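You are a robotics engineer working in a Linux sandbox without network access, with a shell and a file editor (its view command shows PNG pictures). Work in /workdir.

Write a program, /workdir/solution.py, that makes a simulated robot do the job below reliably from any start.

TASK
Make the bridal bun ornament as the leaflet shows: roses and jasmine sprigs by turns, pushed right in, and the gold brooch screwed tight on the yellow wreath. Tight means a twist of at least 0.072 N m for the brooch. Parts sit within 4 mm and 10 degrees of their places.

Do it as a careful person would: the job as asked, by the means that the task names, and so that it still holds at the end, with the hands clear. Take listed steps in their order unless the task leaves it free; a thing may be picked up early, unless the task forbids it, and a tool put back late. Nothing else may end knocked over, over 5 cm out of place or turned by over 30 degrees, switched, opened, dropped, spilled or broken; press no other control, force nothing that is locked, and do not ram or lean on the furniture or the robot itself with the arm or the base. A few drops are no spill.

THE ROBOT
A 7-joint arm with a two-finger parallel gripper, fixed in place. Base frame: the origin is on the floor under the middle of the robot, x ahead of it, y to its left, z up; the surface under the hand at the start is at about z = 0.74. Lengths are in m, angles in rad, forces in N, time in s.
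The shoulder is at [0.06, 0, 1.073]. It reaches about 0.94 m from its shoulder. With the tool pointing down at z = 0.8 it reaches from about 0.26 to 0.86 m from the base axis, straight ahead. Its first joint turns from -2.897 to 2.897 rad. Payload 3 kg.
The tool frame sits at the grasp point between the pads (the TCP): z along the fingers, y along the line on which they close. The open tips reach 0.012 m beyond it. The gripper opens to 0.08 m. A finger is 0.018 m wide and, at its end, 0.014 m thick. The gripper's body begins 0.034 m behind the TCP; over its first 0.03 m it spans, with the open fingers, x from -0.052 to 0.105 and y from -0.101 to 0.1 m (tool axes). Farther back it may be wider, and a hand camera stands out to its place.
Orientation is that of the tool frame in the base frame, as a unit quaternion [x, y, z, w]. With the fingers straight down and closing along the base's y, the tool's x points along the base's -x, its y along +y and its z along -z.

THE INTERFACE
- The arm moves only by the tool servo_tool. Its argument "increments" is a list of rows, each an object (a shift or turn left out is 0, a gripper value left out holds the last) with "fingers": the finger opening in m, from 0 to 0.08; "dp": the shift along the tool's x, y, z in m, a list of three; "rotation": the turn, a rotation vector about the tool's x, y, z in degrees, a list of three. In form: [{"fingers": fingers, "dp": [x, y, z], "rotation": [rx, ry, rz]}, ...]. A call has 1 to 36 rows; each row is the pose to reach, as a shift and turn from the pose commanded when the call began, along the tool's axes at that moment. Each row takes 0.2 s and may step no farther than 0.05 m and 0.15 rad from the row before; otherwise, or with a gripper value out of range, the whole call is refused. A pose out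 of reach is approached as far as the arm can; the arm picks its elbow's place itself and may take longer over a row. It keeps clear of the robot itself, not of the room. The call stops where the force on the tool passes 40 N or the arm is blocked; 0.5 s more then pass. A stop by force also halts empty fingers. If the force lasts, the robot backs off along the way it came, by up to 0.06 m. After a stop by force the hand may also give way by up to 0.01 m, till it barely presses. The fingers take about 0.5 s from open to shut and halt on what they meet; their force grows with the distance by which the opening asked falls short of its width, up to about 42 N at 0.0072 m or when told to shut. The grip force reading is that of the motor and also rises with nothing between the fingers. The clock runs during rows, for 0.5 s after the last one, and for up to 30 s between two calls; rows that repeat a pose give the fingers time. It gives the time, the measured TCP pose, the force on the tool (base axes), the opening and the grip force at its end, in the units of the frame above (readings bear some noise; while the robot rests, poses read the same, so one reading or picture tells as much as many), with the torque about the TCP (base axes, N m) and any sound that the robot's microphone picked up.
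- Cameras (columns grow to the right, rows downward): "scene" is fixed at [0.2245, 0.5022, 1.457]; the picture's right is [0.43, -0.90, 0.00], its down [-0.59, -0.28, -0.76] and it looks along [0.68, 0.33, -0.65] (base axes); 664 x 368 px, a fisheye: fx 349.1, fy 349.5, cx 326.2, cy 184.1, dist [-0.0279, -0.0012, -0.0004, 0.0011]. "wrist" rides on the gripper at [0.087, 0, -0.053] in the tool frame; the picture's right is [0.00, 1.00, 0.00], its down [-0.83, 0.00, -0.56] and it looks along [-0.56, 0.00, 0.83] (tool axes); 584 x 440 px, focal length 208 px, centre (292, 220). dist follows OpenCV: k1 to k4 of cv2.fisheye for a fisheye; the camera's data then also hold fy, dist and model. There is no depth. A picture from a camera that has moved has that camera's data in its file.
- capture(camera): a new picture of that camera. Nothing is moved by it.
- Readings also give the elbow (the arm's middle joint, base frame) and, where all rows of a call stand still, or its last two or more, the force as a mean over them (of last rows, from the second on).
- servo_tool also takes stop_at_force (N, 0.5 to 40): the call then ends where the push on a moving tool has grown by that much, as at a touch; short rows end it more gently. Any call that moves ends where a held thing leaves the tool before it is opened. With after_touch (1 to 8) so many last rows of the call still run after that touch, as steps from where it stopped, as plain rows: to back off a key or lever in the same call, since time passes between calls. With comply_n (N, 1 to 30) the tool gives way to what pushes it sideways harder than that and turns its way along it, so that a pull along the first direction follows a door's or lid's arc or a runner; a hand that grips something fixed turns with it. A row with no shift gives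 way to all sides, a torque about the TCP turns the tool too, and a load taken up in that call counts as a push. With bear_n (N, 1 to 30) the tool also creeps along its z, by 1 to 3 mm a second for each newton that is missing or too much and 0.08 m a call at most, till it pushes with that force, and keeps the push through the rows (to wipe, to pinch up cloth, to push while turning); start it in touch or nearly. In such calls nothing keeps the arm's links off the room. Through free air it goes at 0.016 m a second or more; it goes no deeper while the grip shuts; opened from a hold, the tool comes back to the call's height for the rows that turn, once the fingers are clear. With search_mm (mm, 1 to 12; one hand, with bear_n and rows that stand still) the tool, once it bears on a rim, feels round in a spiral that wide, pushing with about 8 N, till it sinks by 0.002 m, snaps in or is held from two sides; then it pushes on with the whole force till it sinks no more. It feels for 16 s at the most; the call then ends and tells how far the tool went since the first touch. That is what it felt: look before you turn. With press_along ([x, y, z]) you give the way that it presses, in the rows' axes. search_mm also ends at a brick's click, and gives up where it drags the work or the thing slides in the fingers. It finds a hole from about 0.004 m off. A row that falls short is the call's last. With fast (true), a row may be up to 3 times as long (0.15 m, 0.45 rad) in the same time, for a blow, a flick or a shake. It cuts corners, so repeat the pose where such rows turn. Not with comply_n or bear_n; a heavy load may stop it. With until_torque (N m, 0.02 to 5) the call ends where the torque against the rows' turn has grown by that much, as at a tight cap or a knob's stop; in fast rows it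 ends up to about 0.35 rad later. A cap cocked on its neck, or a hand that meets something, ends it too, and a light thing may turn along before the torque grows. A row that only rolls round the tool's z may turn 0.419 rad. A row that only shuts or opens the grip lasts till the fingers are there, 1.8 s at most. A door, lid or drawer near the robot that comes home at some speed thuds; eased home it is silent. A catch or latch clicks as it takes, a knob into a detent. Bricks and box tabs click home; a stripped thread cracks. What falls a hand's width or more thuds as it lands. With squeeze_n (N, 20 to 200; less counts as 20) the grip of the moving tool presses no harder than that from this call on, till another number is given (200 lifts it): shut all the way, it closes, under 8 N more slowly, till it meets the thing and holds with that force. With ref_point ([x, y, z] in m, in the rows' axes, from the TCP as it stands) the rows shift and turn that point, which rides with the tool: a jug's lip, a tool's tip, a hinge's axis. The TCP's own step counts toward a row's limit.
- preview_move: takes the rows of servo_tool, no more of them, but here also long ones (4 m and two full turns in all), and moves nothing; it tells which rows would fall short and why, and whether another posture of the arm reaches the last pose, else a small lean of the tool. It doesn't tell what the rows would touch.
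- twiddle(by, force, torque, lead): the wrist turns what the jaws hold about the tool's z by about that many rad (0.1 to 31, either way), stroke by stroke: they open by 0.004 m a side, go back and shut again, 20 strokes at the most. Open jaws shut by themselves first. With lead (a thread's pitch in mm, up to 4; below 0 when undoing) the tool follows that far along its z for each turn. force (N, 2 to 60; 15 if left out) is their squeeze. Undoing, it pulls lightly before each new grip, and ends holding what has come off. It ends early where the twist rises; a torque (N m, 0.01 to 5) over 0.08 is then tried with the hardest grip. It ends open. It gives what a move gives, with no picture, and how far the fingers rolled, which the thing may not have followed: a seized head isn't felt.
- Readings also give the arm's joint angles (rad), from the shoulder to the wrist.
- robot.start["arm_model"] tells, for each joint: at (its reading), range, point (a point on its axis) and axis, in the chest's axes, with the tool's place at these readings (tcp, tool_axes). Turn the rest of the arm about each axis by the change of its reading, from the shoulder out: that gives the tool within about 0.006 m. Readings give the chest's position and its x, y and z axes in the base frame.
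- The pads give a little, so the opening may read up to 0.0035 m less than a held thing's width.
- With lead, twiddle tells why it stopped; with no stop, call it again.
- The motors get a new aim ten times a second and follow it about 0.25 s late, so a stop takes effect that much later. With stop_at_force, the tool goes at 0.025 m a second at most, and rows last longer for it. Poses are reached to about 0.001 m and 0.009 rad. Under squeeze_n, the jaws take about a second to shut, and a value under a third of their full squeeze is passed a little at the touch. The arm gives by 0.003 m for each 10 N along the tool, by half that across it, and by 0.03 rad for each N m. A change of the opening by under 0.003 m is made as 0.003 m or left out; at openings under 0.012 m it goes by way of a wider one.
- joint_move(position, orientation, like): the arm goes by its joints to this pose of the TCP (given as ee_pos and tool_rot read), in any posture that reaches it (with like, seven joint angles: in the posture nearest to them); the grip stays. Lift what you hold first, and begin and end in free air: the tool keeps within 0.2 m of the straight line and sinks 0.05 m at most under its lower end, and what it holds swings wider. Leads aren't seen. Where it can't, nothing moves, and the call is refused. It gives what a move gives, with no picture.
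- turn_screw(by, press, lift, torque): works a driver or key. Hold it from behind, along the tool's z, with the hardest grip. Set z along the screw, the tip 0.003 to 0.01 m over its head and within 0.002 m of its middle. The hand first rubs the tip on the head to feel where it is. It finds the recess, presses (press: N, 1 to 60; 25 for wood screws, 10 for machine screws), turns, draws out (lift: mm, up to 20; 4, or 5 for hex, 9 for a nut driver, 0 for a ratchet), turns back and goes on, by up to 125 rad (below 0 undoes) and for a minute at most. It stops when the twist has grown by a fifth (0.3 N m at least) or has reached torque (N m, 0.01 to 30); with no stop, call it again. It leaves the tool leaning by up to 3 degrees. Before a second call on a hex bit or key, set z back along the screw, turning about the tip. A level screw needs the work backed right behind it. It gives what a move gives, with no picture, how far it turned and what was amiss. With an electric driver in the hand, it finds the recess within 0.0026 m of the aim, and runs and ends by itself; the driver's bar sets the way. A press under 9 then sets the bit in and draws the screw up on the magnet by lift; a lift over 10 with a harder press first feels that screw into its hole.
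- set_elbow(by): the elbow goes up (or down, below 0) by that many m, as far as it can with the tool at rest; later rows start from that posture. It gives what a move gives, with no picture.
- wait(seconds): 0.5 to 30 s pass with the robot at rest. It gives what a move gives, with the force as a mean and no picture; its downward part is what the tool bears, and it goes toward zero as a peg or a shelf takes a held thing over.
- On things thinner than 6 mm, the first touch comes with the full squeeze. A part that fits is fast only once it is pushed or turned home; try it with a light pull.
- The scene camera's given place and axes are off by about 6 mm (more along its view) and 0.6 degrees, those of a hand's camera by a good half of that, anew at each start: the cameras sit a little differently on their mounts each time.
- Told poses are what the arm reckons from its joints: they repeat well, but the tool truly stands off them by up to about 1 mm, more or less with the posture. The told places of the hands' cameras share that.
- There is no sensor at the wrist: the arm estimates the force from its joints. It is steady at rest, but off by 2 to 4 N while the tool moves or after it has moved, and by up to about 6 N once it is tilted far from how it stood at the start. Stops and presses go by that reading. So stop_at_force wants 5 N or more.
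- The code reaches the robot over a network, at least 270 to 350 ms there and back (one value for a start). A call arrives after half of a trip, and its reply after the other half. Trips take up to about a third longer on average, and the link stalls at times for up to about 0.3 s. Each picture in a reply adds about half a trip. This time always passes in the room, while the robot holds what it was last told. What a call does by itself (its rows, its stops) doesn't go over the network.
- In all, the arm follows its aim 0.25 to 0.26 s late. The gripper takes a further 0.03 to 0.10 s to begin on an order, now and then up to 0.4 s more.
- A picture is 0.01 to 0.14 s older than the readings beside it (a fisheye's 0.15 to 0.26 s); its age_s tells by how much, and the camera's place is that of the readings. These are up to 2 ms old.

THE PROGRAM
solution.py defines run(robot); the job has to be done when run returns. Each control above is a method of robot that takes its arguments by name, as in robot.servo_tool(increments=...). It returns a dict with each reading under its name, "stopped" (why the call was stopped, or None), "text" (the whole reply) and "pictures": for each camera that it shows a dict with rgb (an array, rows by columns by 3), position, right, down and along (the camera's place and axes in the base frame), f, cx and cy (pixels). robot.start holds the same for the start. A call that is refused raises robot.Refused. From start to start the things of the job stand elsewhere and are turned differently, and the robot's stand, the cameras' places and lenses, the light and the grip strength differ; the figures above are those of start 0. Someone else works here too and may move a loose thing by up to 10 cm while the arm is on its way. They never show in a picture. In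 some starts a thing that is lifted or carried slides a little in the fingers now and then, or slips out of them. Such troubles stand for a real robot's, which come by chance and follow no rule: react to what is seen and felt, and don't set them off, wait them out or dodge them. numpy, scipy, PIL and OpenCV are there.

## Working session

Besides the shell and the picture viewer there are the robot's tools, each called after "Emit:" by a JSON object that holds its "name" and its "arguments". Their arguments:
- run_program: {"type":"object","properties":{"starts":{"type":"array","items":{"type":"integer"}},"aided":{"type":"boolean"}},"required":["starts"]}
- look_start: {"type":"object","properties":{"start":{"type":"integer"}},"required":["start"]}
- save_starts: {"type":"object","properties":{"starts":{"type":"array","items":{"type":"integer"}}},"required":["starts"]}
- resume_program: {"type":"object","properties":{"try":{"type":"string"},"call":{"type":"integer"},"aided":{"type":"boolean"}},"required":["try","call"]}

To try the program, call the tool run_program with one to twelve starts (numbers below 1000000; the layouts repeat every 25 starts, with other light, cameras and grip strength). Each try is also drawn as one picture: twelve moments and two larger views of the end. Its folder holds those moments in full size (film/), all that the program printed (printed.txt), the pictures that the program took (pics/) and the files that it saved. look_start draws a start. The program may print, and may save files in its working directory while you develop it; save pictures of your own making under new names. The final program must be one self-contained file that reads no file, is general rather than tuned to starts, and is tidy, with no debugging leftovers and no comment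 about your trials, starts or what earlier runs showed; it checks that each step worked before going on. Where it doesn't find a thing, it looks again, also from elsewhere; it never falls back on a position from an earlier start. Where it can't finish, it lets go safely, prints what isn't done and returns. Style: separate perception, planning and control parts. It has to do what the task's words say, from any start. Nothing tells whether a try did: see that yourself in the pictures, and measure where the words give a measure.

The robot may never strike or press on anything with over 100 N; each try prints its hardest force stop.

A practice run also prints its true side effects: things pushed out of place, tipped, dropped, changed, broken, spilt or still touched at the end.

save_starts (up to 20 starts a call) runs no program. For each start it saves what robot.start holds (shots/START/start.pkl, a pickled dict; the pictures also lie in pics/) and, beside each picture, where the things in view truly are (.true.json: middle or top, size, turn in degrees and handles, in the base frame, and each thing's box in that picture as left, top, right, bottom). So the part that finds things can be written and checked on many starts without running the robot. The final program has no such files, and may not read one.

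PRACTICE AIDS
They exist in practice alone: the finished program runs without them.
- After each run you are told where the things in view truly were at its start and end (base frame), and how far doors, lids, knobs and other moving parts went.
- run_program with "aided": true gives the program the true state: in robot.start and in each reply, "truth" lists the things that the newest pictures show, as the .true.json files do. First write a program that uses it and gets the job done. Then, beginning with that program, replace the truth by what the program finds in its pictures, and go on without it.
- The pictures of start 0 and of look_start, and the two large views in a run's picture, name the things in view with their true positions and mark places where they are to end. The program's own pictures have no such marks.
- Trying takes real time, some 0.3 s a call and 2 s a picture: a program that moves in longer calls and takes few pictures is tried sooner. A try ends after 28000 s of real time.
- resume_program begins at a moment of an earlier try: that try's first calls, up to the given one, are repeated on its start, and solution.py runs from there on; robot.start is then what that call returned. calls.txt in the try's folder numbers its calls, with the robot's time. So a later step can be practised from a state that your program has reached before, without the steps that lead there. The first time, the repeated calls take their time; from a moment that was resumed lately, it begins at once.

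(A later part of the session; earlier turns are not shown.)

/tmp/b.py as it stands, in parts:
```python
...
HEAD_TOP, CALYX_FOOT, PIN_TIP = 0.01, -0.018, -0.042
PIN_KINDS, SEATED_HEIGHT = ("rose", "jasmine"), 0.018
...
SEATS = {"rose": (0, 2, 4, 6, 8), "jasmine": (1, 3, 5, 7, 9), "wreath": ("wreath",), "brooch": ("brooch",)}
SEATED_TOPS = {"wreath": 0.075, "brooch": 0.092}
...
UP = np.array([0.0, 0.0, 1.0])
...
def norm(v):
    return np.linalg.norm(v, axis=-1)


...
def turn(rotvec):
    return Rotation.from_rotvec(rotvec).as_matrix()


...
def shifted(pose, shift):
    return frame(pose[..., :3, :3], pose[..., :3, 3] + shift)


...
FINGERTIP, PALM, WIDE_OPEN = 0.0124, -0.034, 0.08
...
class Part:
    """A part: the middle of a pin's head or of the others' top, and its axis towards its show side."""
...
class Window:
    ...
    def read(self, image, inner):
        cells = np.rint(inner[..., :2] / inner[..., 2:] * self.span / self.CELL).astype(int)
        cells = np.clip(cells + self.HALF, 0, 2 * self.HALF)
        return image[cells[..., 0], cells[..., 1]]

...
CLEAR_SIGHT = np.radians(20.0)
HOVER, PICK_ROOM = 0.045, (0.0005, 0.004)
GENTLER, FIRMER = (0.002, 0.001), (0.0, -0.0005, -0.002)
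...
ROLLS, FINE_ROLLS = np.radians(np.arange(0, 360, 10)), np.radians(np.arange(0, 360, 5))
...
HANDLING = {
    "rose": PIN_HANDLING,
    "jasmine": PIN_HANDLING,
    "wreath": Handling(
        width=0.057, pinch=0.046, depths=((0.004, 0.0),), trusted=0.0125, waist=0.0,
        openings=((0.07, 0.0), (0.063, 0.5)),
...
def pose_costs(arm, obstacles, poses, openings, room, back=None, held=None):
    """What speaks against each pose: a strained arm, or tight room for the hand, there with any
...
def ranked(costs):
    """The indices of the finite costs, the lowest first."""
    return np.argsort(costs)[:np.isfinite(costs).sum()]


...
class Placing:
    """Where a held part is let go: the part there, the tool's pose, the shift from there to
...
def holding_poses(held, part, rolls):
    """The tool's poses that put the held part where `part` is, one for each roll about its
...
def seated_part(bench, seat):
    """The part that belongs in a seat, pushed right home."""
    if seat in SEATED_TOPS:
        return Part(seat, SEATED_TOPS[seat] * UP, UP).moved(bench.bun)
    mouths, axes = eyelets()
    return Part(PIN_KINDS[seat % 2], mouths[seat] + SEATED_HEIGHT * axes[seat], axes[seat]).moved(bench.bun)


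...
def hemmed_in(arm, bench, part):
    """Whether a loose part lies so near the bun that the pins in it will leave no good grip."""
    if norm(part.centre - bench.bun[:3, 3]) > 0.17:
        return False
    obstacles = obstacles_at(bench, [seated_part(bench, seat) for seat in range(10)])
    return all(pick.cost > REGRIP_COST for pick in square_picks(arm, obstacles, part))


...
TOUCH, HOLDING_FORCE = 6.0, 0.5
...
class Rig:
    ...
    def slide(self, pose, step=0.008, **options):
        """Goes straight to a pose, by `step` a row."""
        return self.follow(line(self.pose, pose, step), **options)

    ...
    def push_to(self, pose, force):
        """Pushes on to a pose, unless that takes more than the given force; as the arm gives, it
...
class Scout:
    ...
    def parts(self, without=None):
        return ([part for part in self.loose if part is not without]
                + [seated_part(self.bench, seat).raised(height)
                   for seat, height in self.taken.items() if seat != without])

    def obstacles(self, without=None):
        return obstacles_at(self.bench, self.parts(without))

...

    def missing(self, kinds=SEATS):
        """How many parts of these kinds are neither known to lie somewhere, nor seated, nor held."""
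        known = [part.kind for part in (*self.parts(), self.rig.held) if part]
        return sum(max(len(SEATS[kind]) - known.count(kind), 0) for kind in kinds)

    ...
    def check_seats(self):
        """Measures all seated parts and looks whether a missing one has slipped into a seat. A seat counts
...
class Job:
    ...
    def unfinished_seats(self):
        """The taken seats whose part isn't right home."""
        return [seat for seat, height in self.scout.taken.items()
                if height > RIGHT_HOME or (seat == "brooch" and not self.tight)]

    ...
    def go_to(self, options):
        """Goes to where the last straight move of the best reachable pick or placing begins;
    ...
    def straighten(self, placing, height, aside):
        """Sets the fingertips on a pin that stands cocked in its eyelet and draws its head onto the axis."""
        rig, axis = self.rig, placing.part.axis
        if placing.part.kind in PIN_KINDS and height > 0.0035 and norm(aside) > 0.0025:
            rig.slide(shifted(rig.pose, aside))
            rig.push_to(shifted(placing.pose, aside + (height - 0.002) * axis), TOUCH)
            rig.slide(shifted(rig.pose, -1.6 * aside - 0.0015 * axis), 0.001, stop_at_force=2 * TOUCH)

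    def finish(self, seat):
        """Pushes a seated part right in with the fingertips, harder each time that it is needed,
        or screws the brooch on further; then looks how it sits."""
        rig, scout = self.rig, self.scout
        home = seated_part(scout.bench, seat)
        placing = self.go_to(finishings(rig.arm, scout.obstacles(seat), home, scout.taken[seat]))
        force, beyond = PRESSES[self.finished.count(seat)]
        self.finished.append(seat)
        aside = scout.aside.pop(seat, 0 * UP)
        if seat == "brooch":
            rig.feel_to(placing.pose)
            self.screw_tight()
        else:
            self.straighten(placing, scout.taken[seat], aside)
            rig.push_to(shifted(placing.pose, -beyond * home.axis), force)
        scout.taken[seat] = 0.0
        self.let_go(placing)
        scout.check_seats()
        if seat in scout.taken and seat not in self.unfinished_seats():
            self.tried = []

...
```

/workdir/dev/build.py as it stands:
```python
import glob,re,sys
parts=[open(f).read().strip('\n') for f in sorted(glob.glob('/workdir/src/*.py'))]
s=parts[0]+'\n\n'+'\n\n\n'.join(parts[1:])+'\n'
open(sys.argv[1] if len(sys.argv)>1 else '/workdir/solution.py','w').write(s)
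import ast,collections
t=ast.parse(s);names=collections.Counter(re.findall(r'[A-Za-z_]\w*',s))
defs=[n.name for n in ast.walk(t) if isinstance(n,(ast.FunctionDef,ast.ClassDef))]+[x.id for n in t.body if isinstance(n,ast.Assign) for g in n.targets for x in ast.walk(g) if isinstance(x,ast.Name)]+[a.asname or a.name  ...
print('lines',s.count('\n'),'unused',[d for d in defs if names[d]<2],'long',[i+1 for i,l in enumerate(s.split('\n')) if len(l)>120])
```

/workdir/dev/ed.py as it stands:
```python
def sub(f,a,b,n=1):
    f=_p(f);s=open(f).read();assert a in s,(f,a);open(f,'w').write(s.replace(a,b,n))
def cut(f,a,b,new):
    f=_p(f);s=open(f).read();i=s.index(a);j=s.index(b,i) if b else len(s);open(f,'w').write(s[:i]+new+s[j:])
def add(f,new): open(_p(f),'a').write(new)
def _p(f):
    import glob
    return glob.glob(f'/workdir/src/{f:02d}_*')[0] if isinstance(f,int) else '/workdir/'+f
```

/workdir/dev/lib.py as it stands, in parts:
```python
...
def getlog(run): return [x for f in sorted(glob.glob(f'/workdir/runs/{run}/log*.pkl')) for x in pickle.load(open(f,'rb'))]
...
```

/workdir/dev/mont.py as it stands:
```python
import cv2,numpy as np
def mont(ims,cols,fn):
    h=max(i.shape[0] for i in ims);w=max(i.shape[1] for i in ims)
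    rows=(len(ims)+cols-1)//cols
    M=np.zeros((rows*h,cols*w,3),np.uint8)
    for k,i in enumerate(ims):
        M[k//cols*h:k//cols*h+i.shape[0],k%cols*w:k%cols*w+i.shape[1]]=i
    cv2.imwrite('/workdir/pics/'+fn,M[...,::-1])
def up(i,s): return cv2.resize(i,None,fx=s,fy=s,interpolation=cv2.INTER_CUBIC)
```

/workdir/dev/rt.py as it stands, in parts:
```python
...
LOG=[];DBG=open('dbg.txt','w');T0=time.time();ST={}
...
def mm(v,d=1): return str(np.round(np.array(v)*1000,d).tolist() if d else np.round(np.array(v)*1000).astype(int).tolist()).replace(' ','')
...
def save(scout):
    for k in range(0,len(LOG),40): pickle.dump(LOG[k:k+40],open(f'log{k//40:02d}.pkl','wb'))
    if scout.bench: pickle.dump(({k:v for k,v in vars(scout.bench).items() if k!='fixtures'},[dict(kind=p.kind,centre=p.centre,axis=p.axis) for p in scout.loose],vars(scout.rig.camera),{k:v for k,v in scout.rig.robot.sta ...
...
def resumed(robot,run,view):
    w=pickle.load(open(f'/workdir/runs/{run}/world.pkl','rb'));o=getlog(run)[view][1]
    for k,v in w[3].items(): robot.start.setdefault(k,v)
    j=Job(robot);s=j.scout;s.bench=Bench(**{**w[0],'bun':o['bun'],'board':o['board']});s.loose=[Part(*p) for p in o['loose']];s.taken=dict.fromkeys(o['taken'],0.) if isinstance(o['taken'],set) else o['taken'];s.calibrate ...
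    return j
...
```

```bash
cd /workdir && awk '/^946s v119 FIT/,/^1054s/' runs/065_start122/dbg.txt | grep -v 'view\|SEATS\|sight_bun' | sed 's/stopped in row/r/;s/the push on the tool//' | cut -c1-100; grep -n "^def " dev/lib.py; sed -n '/^def finishings/,/^def [a-z_]*(/p' src/24_grasp.py; python - <<'E'
exec(open('dev/lib.py').read())
L=getlog('065_start122')
for n in (119,120,121,122,124,126,130,147):
    o=L[n][1];b=[t for t in o['truth'] if 'pad' in t['name']][0]
    t=min([t for t in o['truth'] if 'jasm' in t['name']],key=lambda t:norm(np.array(t['centre'][:2])-[.512,.625]));print(n,t['centre'],t['tilt'],t['yaw'],b['centre'],b['yaw'])
E
```

```text
946s v119 FIT 3 tilt 25 c1.9 lean 34 back 37
 glimpse 119 held ok 0.00 0.92 d[0.2,0.2,-0.9] a40d7>a42d6 TRUE err [-0.3,0.0,-0.5] dtilt -0 (25)
  948.6 bring_home w24.0/2.8 F[0,1,0] err [-0.9,0.5,0.0] 0.3    
  951.3 bring_home w23.7/1.3 F[0,1,1] err [1.3,-0.3,0.4] 0.2 r 8: the force on the tool changed by a
 slide 120 3.8 TRUE err [3.3,0.2,1.4] dtilt -1 (26)
  953.3 let_go w31.7/0.1 F[0,1,1]     
  955.0 let_go w31.7/0.0 F[1,0,-1] err [-0.7,0.0,0.3] 0.2    
  956.3 ready_fingers w31.7/0.0 F[1,-1,-1] err [0.2,-0.6,-0.1] 0.2    
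  957.6 ready_fingers w0.0/21.2 F[1,-1,-1]     
  961.2 finish w0.0/21.5 F[0,0,2] err [-0.1,0.5,-0.3] 0.2    
961s v121 FINISH [-16,60,73] tilt 25 c4.2 lean 5 back 35
  965.9 push_to w0.0/21.1 F[1,2,6] err [1.2,-0.4,3.9] 0.5    
  967.4 push_to w0.0/20.6 F[0,-1,0] err [-0.2,-0.2,1.1] 0.4 r 3: the force on the tool changed by as
  969.3 let_go w0.0/20.6 F[0,-1,1] err [-0.6,-0.2,-0.3] 0.0    
 bun 2 ('[0.0,-0.1,0.0]', 0.1) E[0.2,0.3]0.3 blooms E[-0.6,0.9]0.3
  976.5 ready_fingers w0.0/20.8 F[0,-2,0]     
  978.6 finish w0.0/21.7 F[-1,0,1] err [-0.8,-0.4,-0.1] 0.3    
979s v123 FINISH [-16,60,73] tilt 25 c4.9 lean 10 back 27
  979.6 straighten w0.0/20.5 F[-2,-1,1] err [0.5,-0.0,-0.1] 0.2    
  982.1 push_to w0.0/21.4 F[-1,0,2] err [-0.2,0.5,0.5] 0.2    
  985.3 straighten w0.0/20.8 F[0,0,0] err [0.5,-0.6,-0.7] 0.0    
  987.5 push_to w0.0/21.2 F[-1,-1,1] err [-0.5,0.7,0.7] 0.2    
  989.2 let_go w0.0/20.8 F[0,-1,0] err [0.7,-0.4,-0.8] 0.2    
 bun 2 ('[-0.1,-0.0,0.0]', -0.3) E[0.1,0.4]-0.0 blooms E[0.1,0.8]-0.0
  996.5 ready_fingers w0.0/20.9 F[-2,0,0]     
  999.0 finish w0.0/21.2 F[1,0,1] err [-0.1,0.3,0.7] 0.5    
999s v125 FINISH [-16,60,73] tilt 25 c4.9 lean 19 back 28
  1000.1 straighten w0.0/21.2 F[0,0,1] err [-0.1,0.3,-0.3] 0.1    
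  1002.8 push_to w0.0/21.0 F[1,-1,1] err [0.2,-1.0,0.0] 0.5    
  1006.0 straighten w0.0/21.6 F[3,0,0] err [-0.1,0.6,-0.1] 0.0    
  1008.3 push_to w0.0/21.4 F[3,2,7] err [1.7,-0.4,3.9] 0.5    
  1009.7 push_to w0.0/21.4 F[3,4,10] err [0.8,-0.1,1.9] 0.5    
  1011.1 push_to w0.0/21.2 F[0,-1,1] err [-3.0,0.3,-7.0] 0.7    
  1013.0 let_go w0.0/21.2 F[0,-2,-1] err [0.7,0.3,0.5] 0.0    
 bun 2 ('[-0.3,1.1,-0.0]', -1.7) E[-0.3,0.3]-0.7 blooms E[-0.7,0.2]-0.7
  1020.6 ready_fingers w0.0/21.5 F[-2,0,1]     
  1027.7 finish w0.0/21.3 F[0,1,3] err [0.2,-0.4,-0.4] 0.4    
1028s v127 FINISH [-15,61,73] tilt 25 c4.5 lean 5 back 25
  1028.8 straighten w0.0/20.9 F[0,0,1] err [0.1,0.1,0.7] 0.2    
  1031.4 push_to w0.0/21.2 F[-1,0,2] err [-0.4,-0.8,-0.6] 0.2    
  1034.0 straighten w0.0/21.0 F[0,0,1] err [0.3,0.3,0.0] 0.0    
  1036.0 push_to w0.0/21.1 F[0,2,7] err [-2.9,-0.3,3.6] 0.6    
  1037.5 push_to w0.0/21.3 F[2,4,9] err [-0.8,0.2,2.9] 0.6    
  1038.8 push_to w0.0/21.3 F[2,3,12] err [0.2,-0.5,2.1] 0.3    
  1040.5 let_go w0.0/21.1 F[-1,-1,1] err [2.9,0.3,-8.5] 1.0    
  1042.0 raise_elbow w0.0/21.1 F[0,0,1]     
 bun 2 ('[0.1,0.0,-0.0]', 0.6) E[-0.2,0.3]-0.1 blooms E[-1.5,0.9]-0.1
 bun 2 ('[-0.1,0.2,-0.0]', -0.0) E[-0.1,0.4]-0.1 blooms E[0.4,0.8]-0.1
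6:def getlog(run): return [x for f in sorted(glob.glob(f'/workdir/runs/{run}/log*.pkl')) for x in pickle.load(open(f,'rb'))]
7:def load(run):
18:def full(run):
22:def match(p,truth):
25:def crop(v,p,parts=(),r=0.05,n=240):
35:def frompics(run,cam):
def finishings(arm, obstacles, home, height):
    """The ways to get at a part that sits `height` over its home: with shut fingertips on a
    pin's head, with the fingertips astride the post on the wreath, and round the brooch."""
    if home.kind in PIN_KINDS:
        depth, opening, slants = FINGERTIP + HEAD_TOP, 0.0, (0, -10, 10, -20, 20, -30, 30)
    elif home.kind == "wreath":
        depth, opening, slants = FINGERTIP, 0.012, (0, -10)
    else:
        depth, opening, slants = 0.002 + height, HANDLING["brooch"].release, (0,)
    placings, back = [], (0.014 + max(height, 0.01)) * home.axis
    for slant in np.radians(slants):
        touched = Part(home.kind, (depth + 0.005 * abs(slant)) * UP, -turn([0, slant, 0]) @ UP)
        poses = holding_poses(touched, home, ROLLS)
        costs = pose_costs(arm, obstacles, poses, (opening,), (0.0, 0.007), back) + 8 * abs(slant)
        placings += [Placing(home, poses[k], back, opening, costs[k]) for k in ranked(costs)]
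    return placings


def hemmed_in(arm, bench, part):
119 [0.515, 0.645, 0.852] 25 46.0 [0.485, 0.587, 0.793] -45.0
120 [0.512, 0.636, 0.83] 26 46.0 [0.485, 0.587, 0.793] -45.0
121 [0.511, 0.636, 0.819] 41 41.0 [0.485, 0.587, 0.793] -45.0
122 [0.511, 0.636, 0.819] 41 41.0 [0.485, 0.587, 0.793] -45.0
124 [0.512, 0.636, 0.819] 42 40.0 [0.485, 0.587, 0.793] -45.0
126 [0.514, 0.634, 0.819] 38 34.0 [0.486, 0.588, 0.793] -46.0
130 [0.511, 0.633, 0.817] 35 46.0 [0.486, 0.588, 0.793] -46.0
147 [0.512, 0.625, 0.817] 33 41.0 [0.483, 0.583, 0.793] -52.0
```

```bash
cd /workdir && cat > dev/w21.py <<'E'
import glob,re,collections,sys
N=collections.Counter()
for f in sorted(glob.glob('runs/0[4567]*/dbg.txt')):
    if f<'runs/'+sys.argv[1]: continue
    seq=None;out=[]
    for l in open(f):
        w=l.split()
        if ' FIT ' in l: seq=[w[3],None,[]];out.append(seq)
        elif l.startswith(' slide') and seq: seq[1]=w[2]
        elif ' FINISH ' in l and seq: seq[2].append('L'+w[w.index('lean')+1])
        elif ' SEATS ' in l and seq and seq[2] and seq[2][-1][0]=='L':
            m=re.search(rf' {seq[0]}:(\S+)',l);seq[2].append(m[1] if m else 'gone')
    for s in out:
        if s[0].isdigit() and s[2]:
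            k=('slanted' if abs(int(s[2][0][1:])-25)>4 else 'axial',int(s[0])%2,'slid' if s[1]!='None' and s[1] and float(s[1])>=2.3 else 'in');N[k+(len(s[2])>2,)]+=1
            if len(s[2])>2: print(f[5:17],*s[:2],*s[2])
for k in sorted(N): print(k,N[k])
E
python dev/w21.py 047; sed -n '/^def find_seated/,/^def [a-z_]*(/p' src/12_scene.py; sed -n '/^def seatings/,/^def [a-z_]*(/p' src/24_grasp.py
```

```text
047_start59/ 7 4.2 L20 10.5 L22 9.7 L25 5.9
051_start57/ 5 5.4 L25 6.5~3.4 L25 0.3
051_start67/ 5 5.0 L25 1.8 L25 1.7
051_start84/ 7 5.0 L22 1.8 L22 0.3
065_start118 9 3.8 L25 1.2 L25 1.1
065_start122 3 3.8 L5 13.5~6.3 L10 13.7~6.6 L19 10.8~4.7 L5 7.7~4.8
065_start124 7 4.6 L25 -0.1 L15 -0.2
('axial', 0, 'in', False) 214
('axial', 0, 'slid', False) 4
('axial', 1, 'in', False) 9
('axial', 1, 'slid', False) 197
('axial', 1, 'slid', True) 5
('slanted', 0, 'in', False) 28
('slanted', 1, 'in', False) 1
('slanted', 1, 'slid', False) 27
('slanted', 1, 'slid', True) 2
def find_seated(views, bench, home, others):
    """The part that the views show in a seat, right home or not; None if they show none there."""
    play = 0.005 if home.kind in FACES else 0.011
    for part in map(home.raised, (0.0, 0.007, 0.014, 0.021)):
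        if part.kind in FACES:
            part = fit_disc(views, part)
        else:
            part, head, _, witnesses = fit_pin(views, part, bench, others, (1.0, 1e-6))
            part = part if head > 0.6 and witnesses > 1 else None
        if (part and part.height_over(home) > -0.004 and norm(np.cross(part.centre - home.centre, home.axis)) < play
                and (part.kind == "brooch" or all(shows_colour(view, part) for view in views))):
            return part
    return None


def shows_colour(view, part):
def seatings(arm, obstacles, bench, grip, seats):
    """The ways to bring a held part to one of the seats, the best first. Where the fingers
    don't fit between its neighbours, it is let go before it is home."""
    how, placings = HANDLING[grip.held.kind], []
    for seat in seats if can_seat(grip) else ():
        home = seated_part(bench, seat)
        poses = holding_poses(grip.held, home, ROLLS)
        poses = poses[poses[:, 2, 2] < -0.45]
        doubts = 1 + poses[:, 2, 2]
        if home.kind in PIN_KINDS:
            doubts += sight_costs(obstacles, shifted(poses, how.probe * home.axis), grip.held.centre)
            doubts += sight_costs(obstacles, shifted(poses, how.hover * home.axis), grip.held.at(-0.026))
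        poses, doubts = poses[np.isfinite(doubts)], doubts[np.isfinite(doubts)]
        for short, cost in how.shortfalls:
            ends, back = shifted(poses, short * home.axis), (how.hover - short) * home.axis
            costs = cost + doubts + pose_costs(arm, obstacles, ends, (how.release,), how.room, back)
            placings += [Placing(home.raised(short), ends[k], back, how.release, costs[k], seat)
                         for k in ranked(costs)[:18 // len(seats)]]
    return sorted(placings, key=lambda placing: placing.cost)


def resting_places(arm, obstacles, bench, kind):
```

```bash
cd /workdir && python - <<'E'
exec(open('dev/ed.py').read())
cut(24,"def finishings(","def hemmed_in(",'''def pin_touches(cocked):
    """The ways to set the fingertips on a pin's head: its depth and axis in the tool's frame, the opening and
    the cost. Shut ones do for a straight push; a little apart, they keep the head from getting away sideways."""
    for slant in np.radians([0, -10, 10, -20, 20, -30, 30]):
        yield (FINGERTIP + HEAD_TOP + 0.005 * abs(slant), -turn([0, slant, 0]) @ UP, 0.0,
               8 * abs(slant) + (4.0 if cocked or slant else 0.0))
        yield FINGERTIP + HEAD_TOP - 0.001, -turn([slant, 0, 0]) @ UP, ASTRIDE, 8 * abs(slant) + 1.5


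def finishings(arm, obstacles, home, height, aside):
    """The ways to get at a part that sits `height` over its home, a pin cocked by `aside`: with the
    fingertips on a pin's head, astride the post on the wreath, and round the brooch."""
    touches = {"wreath": [(FINGERTIP, -UP, ASTRIDE, 0.0)],
               "brooch": [(0.002 + height, -UP, HANDLING["brooch"].release, 0.0)]}
    placings, back = [], (0.014 + max(height, 0.01)) * home.axis
    for depth, axis, opening, cost in touches.get(home.kind) or pin_touches(aside.any()):
        poses = holding_poses(Part(home.kind, depth * UP, axis), home, ROLLS)
        costs = pose_costs(arm, obstacles, poses, (opening,), (0.0, 0.007), back)
        costs += cost + 800 * np.abs(poses[:, :3, 0] @ aside)
        placings += [Placing(home, poses[k], back, opening, costs[k]) for k in ranked(costs)]
    return placings


''')
sub(20,"HOVER, PICK_ROOM = 0.045, (0.0005, 0.004)","HOVER, PICK_ROOM, ASTRIDE = 0.045, (0.0005, 0.004), 0.012")
sub(40,'''        if placing.part.kind in PIN_KINDS and height > 0.0035 and norm(aside) > 0.0025:
            rig.slide(shifted(rig.pose, aside))
            rig.push_to(shifted(placing.pose, aside + (height - 0.002) * axis), TOUCH)
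            rig.slide(shifted(rig.pose, -1.6 * aside - 0.0015 * axis), 0.001, stop_at_force=2 * TOUCH)
''','''        rig.slide(shifted(rig.pose, aside))
        rig.push_to(shifted(placing.pose, aside + (height - 0.002) * axis), TOUCH)
        rig.slide(shifted(rig.pose, -1.6 * aside - 0.0015 * axis), 0.001, stop_at_force=2 * TOUCH)
''')
sub(40,'''        home = seated_part(scout.bench, seat)
        placing = self.go_to(finishings(rig.arm, scout.obstacles(seat), home, scout.taken[seat]))
''','''        home, aside = seated_part(scout.bench, seat), scout.cocked_by(seat)
        placing = self.go_to(finishings(rig.arm, scout.obstacles(seat), home, scout.taken[seat], aside))
''')
sub(40,"        aside = scout.aside.pop(seat, 0 * UP)\n","        scout.aside.pop(seat, None)\n")
sub(40,'''            self.straighten(placing, scout.taken[seat], aside)
''','''            if aside.any():
                self.straighten(placing, scout.taken[seat], aside)
''')
sub(40,'''    def missing(self, kinds=SEATS):''','''    def cocked_by(self, seat):
        """How far aside the head of a pin is that has stuck in its eyelet; nil for all other parts."""
        aside = self.aside.get(seat, 0 * UP)
        return aside * (seat not in SEATED_TOPS and self.taken[seat] > 0.0035 and norm(aside) > 0.0025)

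    def missing(self, kinds=SEATS):''')
E
python dev/build.py /tmp/b.py; grep -n " 955.0 s\| 969.3 s" runs/065_start122/calls.txt
cat > dev/s28.py <<'E'
exec(open('/workdir/dev/rt.py').read())
def tr():
    t=min([t for t in LOG[-1][1]['truth'] if 'jasm' in t['name']],key=lambda t:norm(np.array(t['centre'][:2])-[.512,.625]));return t['centre'],t['tilt']
def run(robot):
    j=resumed(robot,'065_start122',120);s=j.scout
    s.taken[3]=.0203
    if robot.start['clock']>960: s.taken[3]=0.;j.finished=[3];s.check_seats();print(tr())
    for k in range(4-len(j.finished)):
        if 3 not in j.unfinished_seats(): break
        j.finish(3);print(round(s.taken[3]*1000,1),mm(norm(s.aside[3])),tr())
    save(s)
E
echo "exec(open('/workdir/dev/s28.py').read())" > solution.py
```

```text
lines 2579 unused [] long []
446:446 955.0 s servo_tool
452:452 969.3 s servo_tool
```

Emit:
{"name": "resume_program", "arguments": {"try": "065_start122", "call": 446, "aided": true}}

```text
start 122: the program ran to its end; ended at 975 s after 11 calls; force stops 0; side effects: none; picture: runs/066_start122/film.png
truly, at the start (base frame, m): rose pin middle [0.504, 0.44, 0.765], turned -16.0 degrees; jasmine sprig middle [0.563, 0.479, 0.78], turned 52.0 degrees; rose pin middle [0.417, 0.744, 0.765], turned -59.0 degrees; jasmine sprig middle [0.453, 0.698, 0.765], turned 34.0 degrees; rose pin middle [0.322, 0.576, 0.757], turned -35.0 degrees; jasmine sprig middle [0.378, 0.78, 0.765], turned 29.0 degrees; rose pin middle [0.733, 0.405, 0.765], turned 33.0 degrees; jasmine sprig middle [0.44, 0.404, 0.766], turned 71.0 degrees; rose pin middle [0.26, 0.68, 0.765], turned 132.0 degrees; jasmine sprig middle [0.591, 0.41, 0.78], turned -45.0 degrees; crown wreath middle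 [0.284, 0.774, 0.768], turned -45.0 degrees; brooch middle [0.669, 0.389, 0.771], turned 135.0 degrees; bun pad middle [0.485, 0.587, 0.793], turned -45.0 degrees
truly, at the end (base frame, m): rose pin middle [0.439, 0.594, 0.81], turned -132.0 degrees; jasmine sprig middle [0.492, 0.542, 0.811], turned -5.0 degrees; rose pin middle [0.518, 0.554, 0.81], turned 84.0 degrees; jasmine sprig middle [0.53, 0.58, 0.811], turned -172.0 degrees; rose pin middle [0.526, 0.608, 0.81], turned -25.0 degrees; jasmine sprig middle [0.507, 0.629, 0.811], turned 45.0 degrees; rose pin middle [0.478, 0.633, 0.81], turned 147.0 degrees; jasmine sprig middle [0.444, 0.566, 0.81], turned -86.0 degrees; rose pin middle [0.464, 0.545, 0.81], turned -65.0 degrees; jasmine sprig middle [0.452, 0.62, 0.81], turned -91.0 degrees; crown wreath middle [0.284, 0.774, 0.768], turned -45.0 degrees; brooch middle [0.669, 0.389, 0.771], turned 135.0 degrees; bun pad middle [0.485, 0.587, 0.793], turned -45.0 degrees; bun board middle [0.478, 0.58, 0.759], turned -45.0 degrees; bun ornament leaflet middle [0.68, 0.754, 0.873], turned -50.0 degrees
0.4 2.6 ([0.507, 0.629, 0.811], 30)
```

Emit:
{"name": "resume_program", "arguments": {"try": "065_start122", "call": 452, "aided": true}}

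```text
start 122: the program ran to its end; ended at 1016 s after 26 calls; force stops 0; side effects: none; picture: runs/067_start122/film.png
truly, at the start (base frame, m): rose pin middle [0.504, 0.44, 0.765], turned -16.0 degrees; jasmine sprig middle [0.563, 0.479, 0.78], turned 52.0 degrees; rose pin middle [0.417, 0.744, 0.765], turned -59.0 degrees; jasmine sprig middle [0.453, 0.698, 0.765], turned 34.0 degrees; rose pin middle [0.322, 0.576, 0.757], turned -35.0 degrees; jasmine sprig middle [0.378, 0.78, 0.765], turned 29.0 degrees; rose pin middle [0.733, 0.405, 0.765], turned 33.0 degrees; jasmine sprig middle [0.44, 0.404, 0.766], turned 71.0 degrees; rose pin middle [0.26, 0.68, 0.765], turned 132.0 degrees; jasmine sprig middle [0.591, 0.41, 0.78], turned -45.0 degrees; crown wreath middle [0.284, 0.774, 0.768], turned -45.0 degrees; brooch middle [0.669, 0.389, 0.771], turned 135.0 degrees; bun pad middle [0.485, 0.587, 0.793], turned -45.0 degrees
truly, at the end (base frame, m): rose pin middle [0.439, 0.594, 0.81], turned -132.0 degrees; jasmine sprig middle [0.492, 0.542, 0.811], turned -5.0 degrees; rose pin middle [0.518, 0.554, 0.81], turned 84.0 degrees; jasmine sprig middle [0.53, 0.58, 0.811], turned -172.0 degrees; rose pin middle [0.526, 0.608, 0.81], turned -25.0 degrees; jasmine sprig middle [0.507, 0.628, 0.81], turned 43.0 degrees; rose pin middle [0.478, 0.633, 0.81], turned 148.0 degrees; jasmine sprig middle [0.444, 0.566, 0.81], turned -87.0 degrees; rose pin middle [0.464, 0.545, 0.81], turned -65.0 degrees; jasmine sprig middle [0.452, 0.62, 0.81], turned -91.0 degrees; crown wreath middle [0.284, 0.774, 0.768], turned -45.0 degrees; brooch middle [0.669, 0.389, 0.771], turned 135.0 degrees; bun pad middle [0.485, 0.587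, 0.793], turned -45.0 degrees; bun board middle [0.478, 0.58, 0.759], turned -45.0 degrees; bun ornament leaflet middle [0.68, 0.754, 0.873], turned -50.0 degrees
([0.511, 0.636, 0.819], 41)
2.6 1.2 ([0.507, 0.629, 0.812], 30)
0.1 2.4 ([0.507, 0.628, 0.81], 30)
```

```bash
cd /workdir && grep -h 'FINISH\|push_to\|straighten' runs/066_start122/dbg.txt runs/067_start122/dbg.txt | cut -c1-80; cat > dev/s29.py <<'E'
exec(open('/workdir/dev/rt.py').read())
_pt=pin_touches;rng=np.random.default_rng(3)
def pin_touches(cocked):
    want=rng.choice([0,10,20,20,30])
    for d,a,o,c in _pt(cocked):
        if cocked: yield d,a,o,c
        elif o: yield d,a,o,abs(np.degrees(np.arccos(-a[2]))-want)*.5
E
echo "exec(open('/workdir/dev/s29.py').read())" > solution.py
```

```text
961s v0 FINISH [-16,60,73] tilt 25 c5.7 lean 5 back 34
  965.7 push_to w12.5/1.9 F[1,2,7] err [-0.2,-1.8,3.9] 0.5    
  967.2 push_to w12.5/2.1 F[0,2,11] err [-0.9,-0.9,1.6] 0.4    
  968.4 push_to w12.5/2.0 F[0,3,9] err [-0.1,0.7,-0.1] 0.1    
982s v2 FINISH [-16,60,73] tilt 25 c6.0 lean 7 back 27
  982.7 straighten w11.8/0.1 F[0,-1,2] err [-0.5,-0.6,0.6] 0.1    
  985.2 push_to w11.8/0.0 F[-1,-1,2] err [0.1,0.4,0.2] 0.4    
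  988.3 straighten w12.2/0.4 F[0,3,3] err [-0.4,0.3,1.1] 0.1    
  990.5 push_to w12.5/2.1 F[0,4,12] err [0.5,1.8,5.1] 0.5    
  992.2 push_to w12.2/0.5 F[0,0,2] err [0.7,1.2,3.0] 0.3 stopped in row 3: the f
1003s v4 FINISH [-16,60,73] tilt 25 c5.8 lean 7 back 24
  1006.6 push_to w12.2/1.1 F[2,0,5] err [0.4,1.5,1.8] 0.3    
  1007.8 push_to w12.8/3.4 F[4,2,7] err [0.3,0.6,1.8] 0.5    
  1009.0 push_to w12.8/2.6 F[3,2,8] err [0.0,-0.1,0.8] 0.1    
```

Emit:
{"name": "run_program", "arguments": {"starts": [147,134,125,126,127,128,129,130], "aided": true}}

```text
start 147: the program ran to its end; ended at 1358 s after 561 calls; force stops 0; side effects: none; picture: runs/068_start147/film.png
truly, at the start (base frame, m): rose pin middle [0.504, 0.44, 0.765], turned -16.0 degrees; jasmine sprig middle [0.563, 0.479, 0.78], turned 52.0 degrees; rose pin middle [0.417, 0.744, 0.765], turned -59.0 degrees; jasmine sprig middle [0.453, 0.698, 0.765], turned 34.0 degrees; rose pin middle [0.322, 0.576, 0.757], turned -35.0 degrees; jasmine sprig middle [0.378, 0.78, 0.765], turned 29.0 degrees; rose pin middle [0.733, 0.405, 0.765], turned 33.0 degrees; jasmine sprig middle [0.44, 0.404, 0.766], turned 71.0 degrees; rose pin middle [0.26, 0.68, 0.765], turned 132.0 degrees; jasmine sprig middle [0.591, 0.41, 0.78], turned -45.0 degrees; crown wreath middle [0.284, 0.774, 0.768], turned -45.0 degrees; brooch middle [0.669, 0.389, 0.771], turned 135.0 degrees
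truly, at the end (base frame, m): rose pin middle [0.481, 0.633, 0.81], turned 148.0 degrees; jasmine sprig middle [0.531, 0.577, 0.81], turned -99.0 degrees; rose pin middle [0.462, 0.547, 0.81], turned -31.0 degrees; jasmine sprig middle [0.49, 0.541, 0.81], turned -67.0 degrees; rose pin middle [0.528, 0.605, 0.81], turned -29.0 degrees; jasmine sprig middle [0.509, 0.627, 0.811], turned 108.0 degrees; rose pin middle [0.516, 0.552, 0.81], turned 46.0 degrees; jasmine sprig middle [0.443, 0.569, 0.811], turned -107.0 degrees; rose pin middle [0.44, 0.596, 0.81], turned -107.0 degrees; jasmine sprig middle [0.454, 0.622, 0.811], turned -102.0 degrees; crown wreath middle [0.485, 0.587, 0.821], turned -135.0 degrees; brooch middle [0.485, 0.587, 0.836], turned 169.0 degrees; bun pad middle [0.485, 0.587, 0.793], turned -48.0 degrees; bun board middle [0.478, 0.58, 0.759], turned -45.0 degrees; bun ornament leaflet middle [0.68, 0.754, 0.873], turned -50.0 degrees
Trying again: the jasmine is not where it was.
The ornament is finished.

start 134: the program ran to its end; ended at 1282 s after 541 calls; force stops 0; side effects: none; picture: runs/068_start134/film.png
truly, at the start (base frame, m): rose pin middle [0.553, 0.16, 0.765], turned -123.0 degrees; jasmine sprig middle [0.495, 0.386, 0.765], turned -138.0 degrees; rose pin middle [0.161, 0.692, 0.764], turned -11.0 degrees; jasmine sprig middle [0.411, 0.679, 0.749], turned -97.0 degrees; rose pin middle [0.17, 0.469, 0.766], turned -129.0 degrees; jasmine sprig middle [0.294, 0.608, 0.78], turned 155.0 degrees; rose pin middle [0.449, 0.301, 0.78], turned -158.0 degrees; jasmine sprig middle [0.376, 0.265, 0.749], turned -149.0 degrees; rose pin middle [0.374, 0.621, 0.765], turned 161.0 degrees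; jasmine sprig middle [0.521, 0.228, 0.765], turned 164.0 degrees; crown wreath middle [0.213, 0.633, 0.768], turned -45.0 degrees; brooch middle [0.598, 0.247, 0.771], turned 135.0 degrees
truly, at the end (base frame, m): rose pin middle [0.39, 0.407, 0.81], turned -33.0 degrees; jasmine sprig middle [0.417, 0.4, 0.811], turned -81.0 degrees; rose pin middle [0.458, 0.464, 0.81], turned -66.0 degrees; jasmine sprig middle [0.371, 0.43, 0.811], turned 52.0 degrees; rose pin middle [0.444, 0.411, 0.81], turned -24.0 degrees; jasmine sprig middle [0.44, 0.485, 0.81], turned -154.0 degrees; rose pin middle [0.37, 0.458, 0.81], turned -174.0 degrees; jasmine sprig middle [0.459, 0.435, 0.811], turned -116.0 degrees; rose pin middle [0.412, 0.493, 0.81], turned -26.0 degrees; jasmine sprig middle [0.386, 0.483, 0.811], turned -49.0 degrees; crown wreath middle [0.415, 0.447, 0.821], turned -25.0 degrees; brooch middle [0.415, 0.447, 0.836], turned -73.0 degrees; bun pad middle [0.415, 0.447, 0.793], turned -50.0 degrees; bun board middle [0.407, 0.439, 0.759], turned -45.0 degrees; bun ornament leaflet middle [0.588, 0.66, 0.873], turned -48.0 degrees
The ornament is finished.

start 125: the program ran to its end; ended at 1324 s after 546 calls; force stops 0; side effects: none; picture: runs/068_start125/film.png
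truly, at the start (base frame, m): rose pin middle [0.274, 0.438, 0.766], turned -33.0 degrees; jasmine sprig middle [0.467, 0.449, 0.78], turned -5.0 degrees; rose pin middle [0.142, 0.662, 0.765], turned -47.0 degrees; jasmine sprig middle [0.334, 0.783, 0.749], turned 102.0 degrees; rose pin middle [0.098, 0.724, 0.757], turned -12.0 degrees; jasmine sprig middle [0.28, 0.787, 0.765], turned -144.0 degrees; rose pin middle [0.527, 0.3, 0.765], turned -171.0 degrees; jasmine sprig middle [0.398, 0.413, 0.778], turned -86.0 degrees; rose pin middle [0.23, 0.828, 0.765], turned 6.0 degrees; jasmine sprig middle [0.471, 0.32, 0.765], turned -56.0 degrees; crown wreath middle [0.177, 0.739, 0.768], turned -45.0 degrees; brooch middle [0.563, 0.354, 0.771], turned 135.0 degrees
truly, at the end (base frame, m): rose pin middle [0.333, 0.558, 0.81], turned 71.0 degrees; jasmine sprig middle [0.348, 0.583, 0.811], turned -25.0 degrees; rose pin middle [0.375, 0.593, 0.81], turned 11.0 degrees; jasmine sprig middle [0.38, 0.501, 0.811], turned -100.0 degrees; rose pin middle [0.421, 0.564, 0.81], turned 50.0 degrees; jasmine sprig middle [0.335, 0.53, 0.81], turned 61.0 degrees; rose pin middle [0.353, 0.508, 0.81], turned -70.0 degrees; jasmine sprig middle [0.422, 0.536, 0.811], turned -62.0 degrees; rose pin middle [0.408, 0.511, 0.81], turned -70.0 degrees; jasmine sprig middle [0.403, 0.586, 0.81], turned 85.0 degrees; crown wreath middle [0.378, 0.547, 0.821], turned -120.0 degrees; brooch middle [0.378, 0.547, 0.836], turned -170.0 degrees; bun pad middle [0.378, 0.547, 0.793], turned -50.0 degrees; bun board middle [0.372, 0.545, 0.759], turned -45.0 degrees; bun ornament leaflet middle [0.559, 0.745, 0.873], turned -44.0 degrees
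Trying again: the rose is not in the fingers.
The ornament is finished.

start 126: the program ran to its end; ended at 1482 s after 623 calls; force stops 0; side effects: none; picture: runs/068_start126/film.png
truly, at the start (base frame, m): rose pin middle [0.725, 0.285, 0.753], turned 166.0 degrees; jasmine sprig middle [0.475, 0.407, 0.765], turned 52.0 degrees; rose pin middle [0.327, 0.72, 0.778], turned -44.0 degrees; jasmine sprig middle [0.511, 0.662, 0.766], turned 54.0 degrees; rose pin middle [0.275, 0.433, 0.766], turned 154.0 degrees; jasmine sprig middle [0.297, 0.725, 0.765], turned -54.0 degrees; rose pin middle [0.416, 0.322, 0.756], turned -95.0 degrees; jasmine sprig middle [0.355, 0.344, 0.749], turned -171.0 degrees; rose pin middle [0.342, 0.39, 0.749], turned 79.0 degrees; jasmine sprig middle [0.507, 0.306, 0.765], turned -161.0 degrees; crown wreath middle [0.213, 0.704, 0.768], turned -45.0 degrees; brooch middle [0.598, 0.318, 0.771], turned 135.0 degrees; bun pad middle [0.414, 0.516, 0.793], turned -45.0 degrees; bun board middle [0.407, 0.509, 0.759], turned -45.0 degrees
truly, at the end (base frame, m): rose pin middle [0.407, 0.562, 0.81], turned -60.0 degrees; jasmine sprig middle [0.436, 0.558, 0.811], turned 42.0 degrees; rose pin middle [0.455, 0.537, 0.81], turned -140.0 degrees; jasmine sprig middle [0.42, 0.471, 0.811], turned 171.0 degrees; rose pin middle [0.447, 0.483, 0.81], turned 77.0 degrees; jasmine sprig middle [0.372, 0.496, 0.811], turned 30.0 degrees; rose pin middle [0.368, 0.524, 0.81], turned 49.0 degrees; jasmine sprig middle [0.381, 0.551, 0.812], turned 155.0 degrees; rose pin middle [0.393, 0.475, 0.81], turned -27.0 degrees; jasmine sprig middle [0.46, 0.509, 0.81], turned -174.0 degrees; crown wreath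 middle [0.414, 0.517, 0.821], turned -24.0 degrees; brooch middle [0.414, 0.516, 0.836], turned -177.0 degrees; bun pad middle [0.414, 0.516, 0.793], turned -45.0 degrees; bun board middle [0.407, 0.509, 0.759], turned -45.0 degrees; bun ornament leaflet middle [0.603, 0.736, 0.873], turned -55.0 degrees
Trying again: the rose does not go in.
Not done: a jasmine not right home.

start 127: the program ran to its end; ended at 1365 s after 560 calls; force stops 0; side effects: none; picture: runs/068_start127/film.png
truly, at the start (base frame, m): rose pin middle [0.653, 0.366, 0.756], turned 10.0 degrees; jasmine sprig middle [0.548, 0.437, 0.765], turned 124.0 degrees; rose pin middle [0.293, 0.436, 0.749], turned 49.0 degrees; jasmine sprig middle [0.402, 0.747, 0.765], turned -37.0 degrees; rose pin middle [0.367, 0.694, 0.765], turned -140.0 degrees; jasmine sprig middle [0.308, 0.717, 0.765], turned -16.0 degrees; rose pin middle [0.405, 0.321, 0.753], turned 28.0 degrees; jasmine sprig middle [0.4, 0.406, 0.766], turned 83.0 degrees; rose pin middle [0.458, 0.688, 0.765], turned -131.0 degrees; jasmine sprig middle [0.51, 0.366, 0.765], turned -125.0 degrees; crown wreath middle [0.213, 0.774, 0.768], turned -45.0 degrees; brooch middle [0.598, 0.389, 0.771], turned 135.0 degrees; bun pad middle [0.414, 0.587, 0.793], turned -45.0 degrees; bun board middle [0.407, 0.58, 0.759], turned -45.0 degrees
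truly, at the end (base frame, m): rose pin middle [0.455, 0.611, 0.81], turned -53.0 degrees; jasmine sprig middle [0.419, 0.545, 0.811], turned -99.0 degrees; rose pin middle [0.368, 0.599, 0.81], turned -73.0 degrees; jasmine sprig middle [0.459, 0.582, 0.81], turned 150.0 degrees; rose pin middle [0.446, 0.557, 0.81], turned 75.0 degrees; jasmine sprig middle [0.372, 0.571, 0.81], turned -13.0 degrees; rose pin middle [0.392, 0.55, 0.81], turned 120.0 degrees; jasmine sprig middle [0.436, 0.631, 0.811], turned -107.0 degrees; rose pin middle [0.407, 0.637, 0.81], turned -168.0 degrees; jasmine sprig middle [0.381, 0.624, 0.81], turned 141.0 degrees; crown wreath middle [0.413, 0.591, 0.821], turned 153.0 degrees; brooch middle [0.413, 0.591, 0.836], turned -172.0 degrees; bun pad middle [0.413, 0.591, 0.793], turned -46.0 degrees; bun board middle [0.407, 0.58, 0.759], turned -45.0 degrees; bun ornament leaflet middle [0.595, 0.789, 0.873], turned -51.0 degrees
The ornament is finished.

start 128: the program ran to its end; ended at 1368 s after 586 calls; force stops 1, the hardest at 40 N; side effects: none; picture: runs/068_start128/film.png
truly, at the start (base frame, m): rose pin middle [0.324, 0.452, 0.753], turned -65.0 degrees; jasmine sprig middle [0.467, 0.52, 0.78], turned -5.0 degrees; rose pin middle [0.371, 0.825, 0.753], turned 84.0 degrees; jasmine sprig middle [0.318, 0.732, 0.765], turned 122.0 degrees; rose pin middle [0.271, 0.572, 0.765], turned -160.0 degrees; jasmine sprig middle [0.304, 0.82, 0.765], turned -37.0 degrees; rose pin middle [0.508, 0.362, 0.765], turned 48.0 degrees; jasmine sprig middle [0.391, 0.439, 0.757], turned -97.0 degrees; rose pin middle [0.506, 0.651, 0.756], turned 44.0 degrees; jasmine sprig middle [0.446, 0.379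, 0.765], turned 151.0 degrees; crown wreath middle [0.177, 0.81, 0.768], turned -45.0 degrees; brooch middle [0.563, 0.424, 0.771], turned 135.0 degrees
truly, at the end (base frame, m): rose pin middle [0.42, 0.64, 0.81], turned 26.0 degrees; jasmine sprig middle [0.347, 0.654, 0.811], turned 37.0 degrees; rose pin middle [0.41, 0.586, 0.81], turned -61.0 degrees; jasmine sprig middle [0.383, 0.574, 0.811], turned 79.0 degrees; rose pin middle [0.356, 0.58, 0.81], turned -61.0 degrees; jasmine sprig middle [0.401, 0.66, 0.811], turned -172.0 degrees; rose pin middle [0.373, 0.666, 0.81], turned -168.0 degrees; jasmine sprig middle [0.424, 0.611, 0.81], turned -99.0 degrees; rose pin middle [0.333, 0.629, 0.81], turned 52.0 degrees; jasmine sprig middle [0.336, 0.601, 0.811], turned 39.0 degrees; crown wreath middle [0.378, 0.62, 0.821], turned -135.0 degrees; brooch middle [0.378, 0.62, 0.836], turned -134.0 degrees; bun pad middle [0.378, 0.62, 0.793], turned -47.0 degrees; bun board middle [0.372, 0.615, 0.759], turned -45.0 degrees; bun ornament leaflet middle [0.601, 0.812, 0.873], turned -35.0 degrees
Trying again: the rose is not in the fingers.
The ornament is finished.

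start 129: the program ran to its end; ended at 1285 s after 534 calls; force stops 0; side effects: none; picture: runs/068_start129/film.png
truly, at the start (base frame, m): rose pin middle [0.579, 0.29, 0.765], turned -174.0 degrees; jasmine sprig middle [0.523, 0.411, 0.765], turned 149.0 degrees; rose pin middle [0.359, 0.483, 0.765], turned -105.0 degrees; jasmine sprig middle [0.425, 0.694, 0.765], turned 156.0 degrees; rose pin middle [0.155, 0.803, 0.764], turned 176.0 degrees; jasmine sprig middle [0.364, 0.782, 0.757], turned 154.0 degrees; rose pin middle [0.688, 0.386, 0.765], turned -138.0 degrees; jasmine sprig middle [0.544, 0.366, 0.765], turned -118.0 degrees; rose pin middle [0.419, 0.347, 0.749], turned 2.0 degrees; jasmine sprig middle [0.441, 0.311, 0.766], turned 112.0 degrees; crown wreath middle [0.248, 0.739, 0.768], turned -45.0 degrees; brooch middle [0.634, 0.354, 0.771], turned 135.0 degrees
truly, at the end (base frame, m): rose pin middle [0.402, 0.559, 0.81], turned -62.0 degrees; jasmine sprig middle [0.416, 0.584, 0.81], turned 151.0 degrees; rose pin middle [0.442, 0.597, 0.81], turned -168.0 degrees; jasmine sprig middle [0.493, 0.542, 0.81], turned -174.0 degrees; rose pin middle [0.48, 0.517, 0.81], turned -179.0 degrees; jasmine sprig middle [0.454, 0.505, 0.811], turned 122.0 degrees; rose pin middle [0.426, 0.51, 0.81], turned -61.0 degrees; jasmine sprig middle [0.47, 0.591, 0.81], turned 82.0 degrees; rose pin middle [0.49, 0.571, 0.81], turned 83.0 degrees; jasmine sprig middle [0.406, 0.531, 0.811], turned 1.0 degrees; crown wreath middle [0.448, 0.551, 0.821], turned 156.0 degrees; brooch middle [0.448, 0.551, 0.836], turned 178.0 degrees; bun pad middle [0.448, 0.551, 0.793], turned -46.0 degrees; bun board middle [0.443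, 0.545, 0.759], turned -45.0 degrees; bun ornament leaflet middle [0.651, 0.717, 0.873], turned -47.0 degrees
The ornament is finished.

start 130: the program ran to its end; ended at 1279 s after 547 calls; force stops 0; side effects: none; picture: runs/068_start130/film.png
truly, at the start (base frame, m): rose pin middle [0.405, 0.742, 0.749], turned 67.0 degrees; jasmine sprig middle [0.518, 0.404, 0.765], turned 167.0 degrees; rose pin middle [0.01, 0.742, 0.764], turned 158.0 degrees; jasmine sprig middle [0.439, 0.669, 0.749], turned -47.0 degrees; rose pin middle [0.15, 0.491, 0.764], turned 16.0 degrees; jasmine sprig middle [0.309, 0.846, 0.749], turned 171.0 degrees; rose pin middle [0.505, 0.277, 0.765], turned -15.0 degrees; jasmine sprig middle [0.429, 0.277, 0.766], turned -80.0 degrees; rose pin middle [0.095, 0.643, 0.764], turned 132.0 degrees; jasmine sprig middle [0.454, 0.315, 0.765], turned 142.0 degrees; crown wreath middle [0.177, 0.739, 0.768], turned -45.0 degrees; brooch middle [0.563, 0.354, 0.771], turned 135.0 degrees
truly, at the end (base frame, m): rose pin middle [0.407, 0.513, 0.81], turned -141.0 degrees; jasmine sprig middle [0.422, 0.537, 0.81], turned 166.0 degrees; rose pin middle [0.422, 0.565, 0.81], turned 6.0 degrees; jasmine sprig middle [0.404, 0.587, 0.811], turned -38.0 degrees; rose pin middle [0.376, 0.596, 0.81], turned -12.0 degrees; jasmine sprig middle [0.334, 0.534, 0.81], turned -174.0 degrees; rose pin middle [0.352, 0.511, 0.81], turned -104.0 degrees; jasmine sprig middle [0.35, 0.585, 0.81], turned 144.0 degrees; rose pin middle [0.333, 0.562, 0.81], turned 106.0 degrees; jasmine sprig middle [0.379, 0.503, 0.811], turned -99.0 degrees; crown wreath middle [0.378, 0.549, 0.821], turned -121.0 degrees; brooch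 middle [0.378, 0.549, 0.836], turned -136.0 degrees; bun pad middle [0.378, 0.549, 0.793], turned -52.0 degrees; bun board middle [0.372, 0.545, 0.759], turned -45.0 degrees; bun ornament leaflet middle [0.569, 0.766, 0.873], turned -40.0 degrees
The ornament is finished.
```

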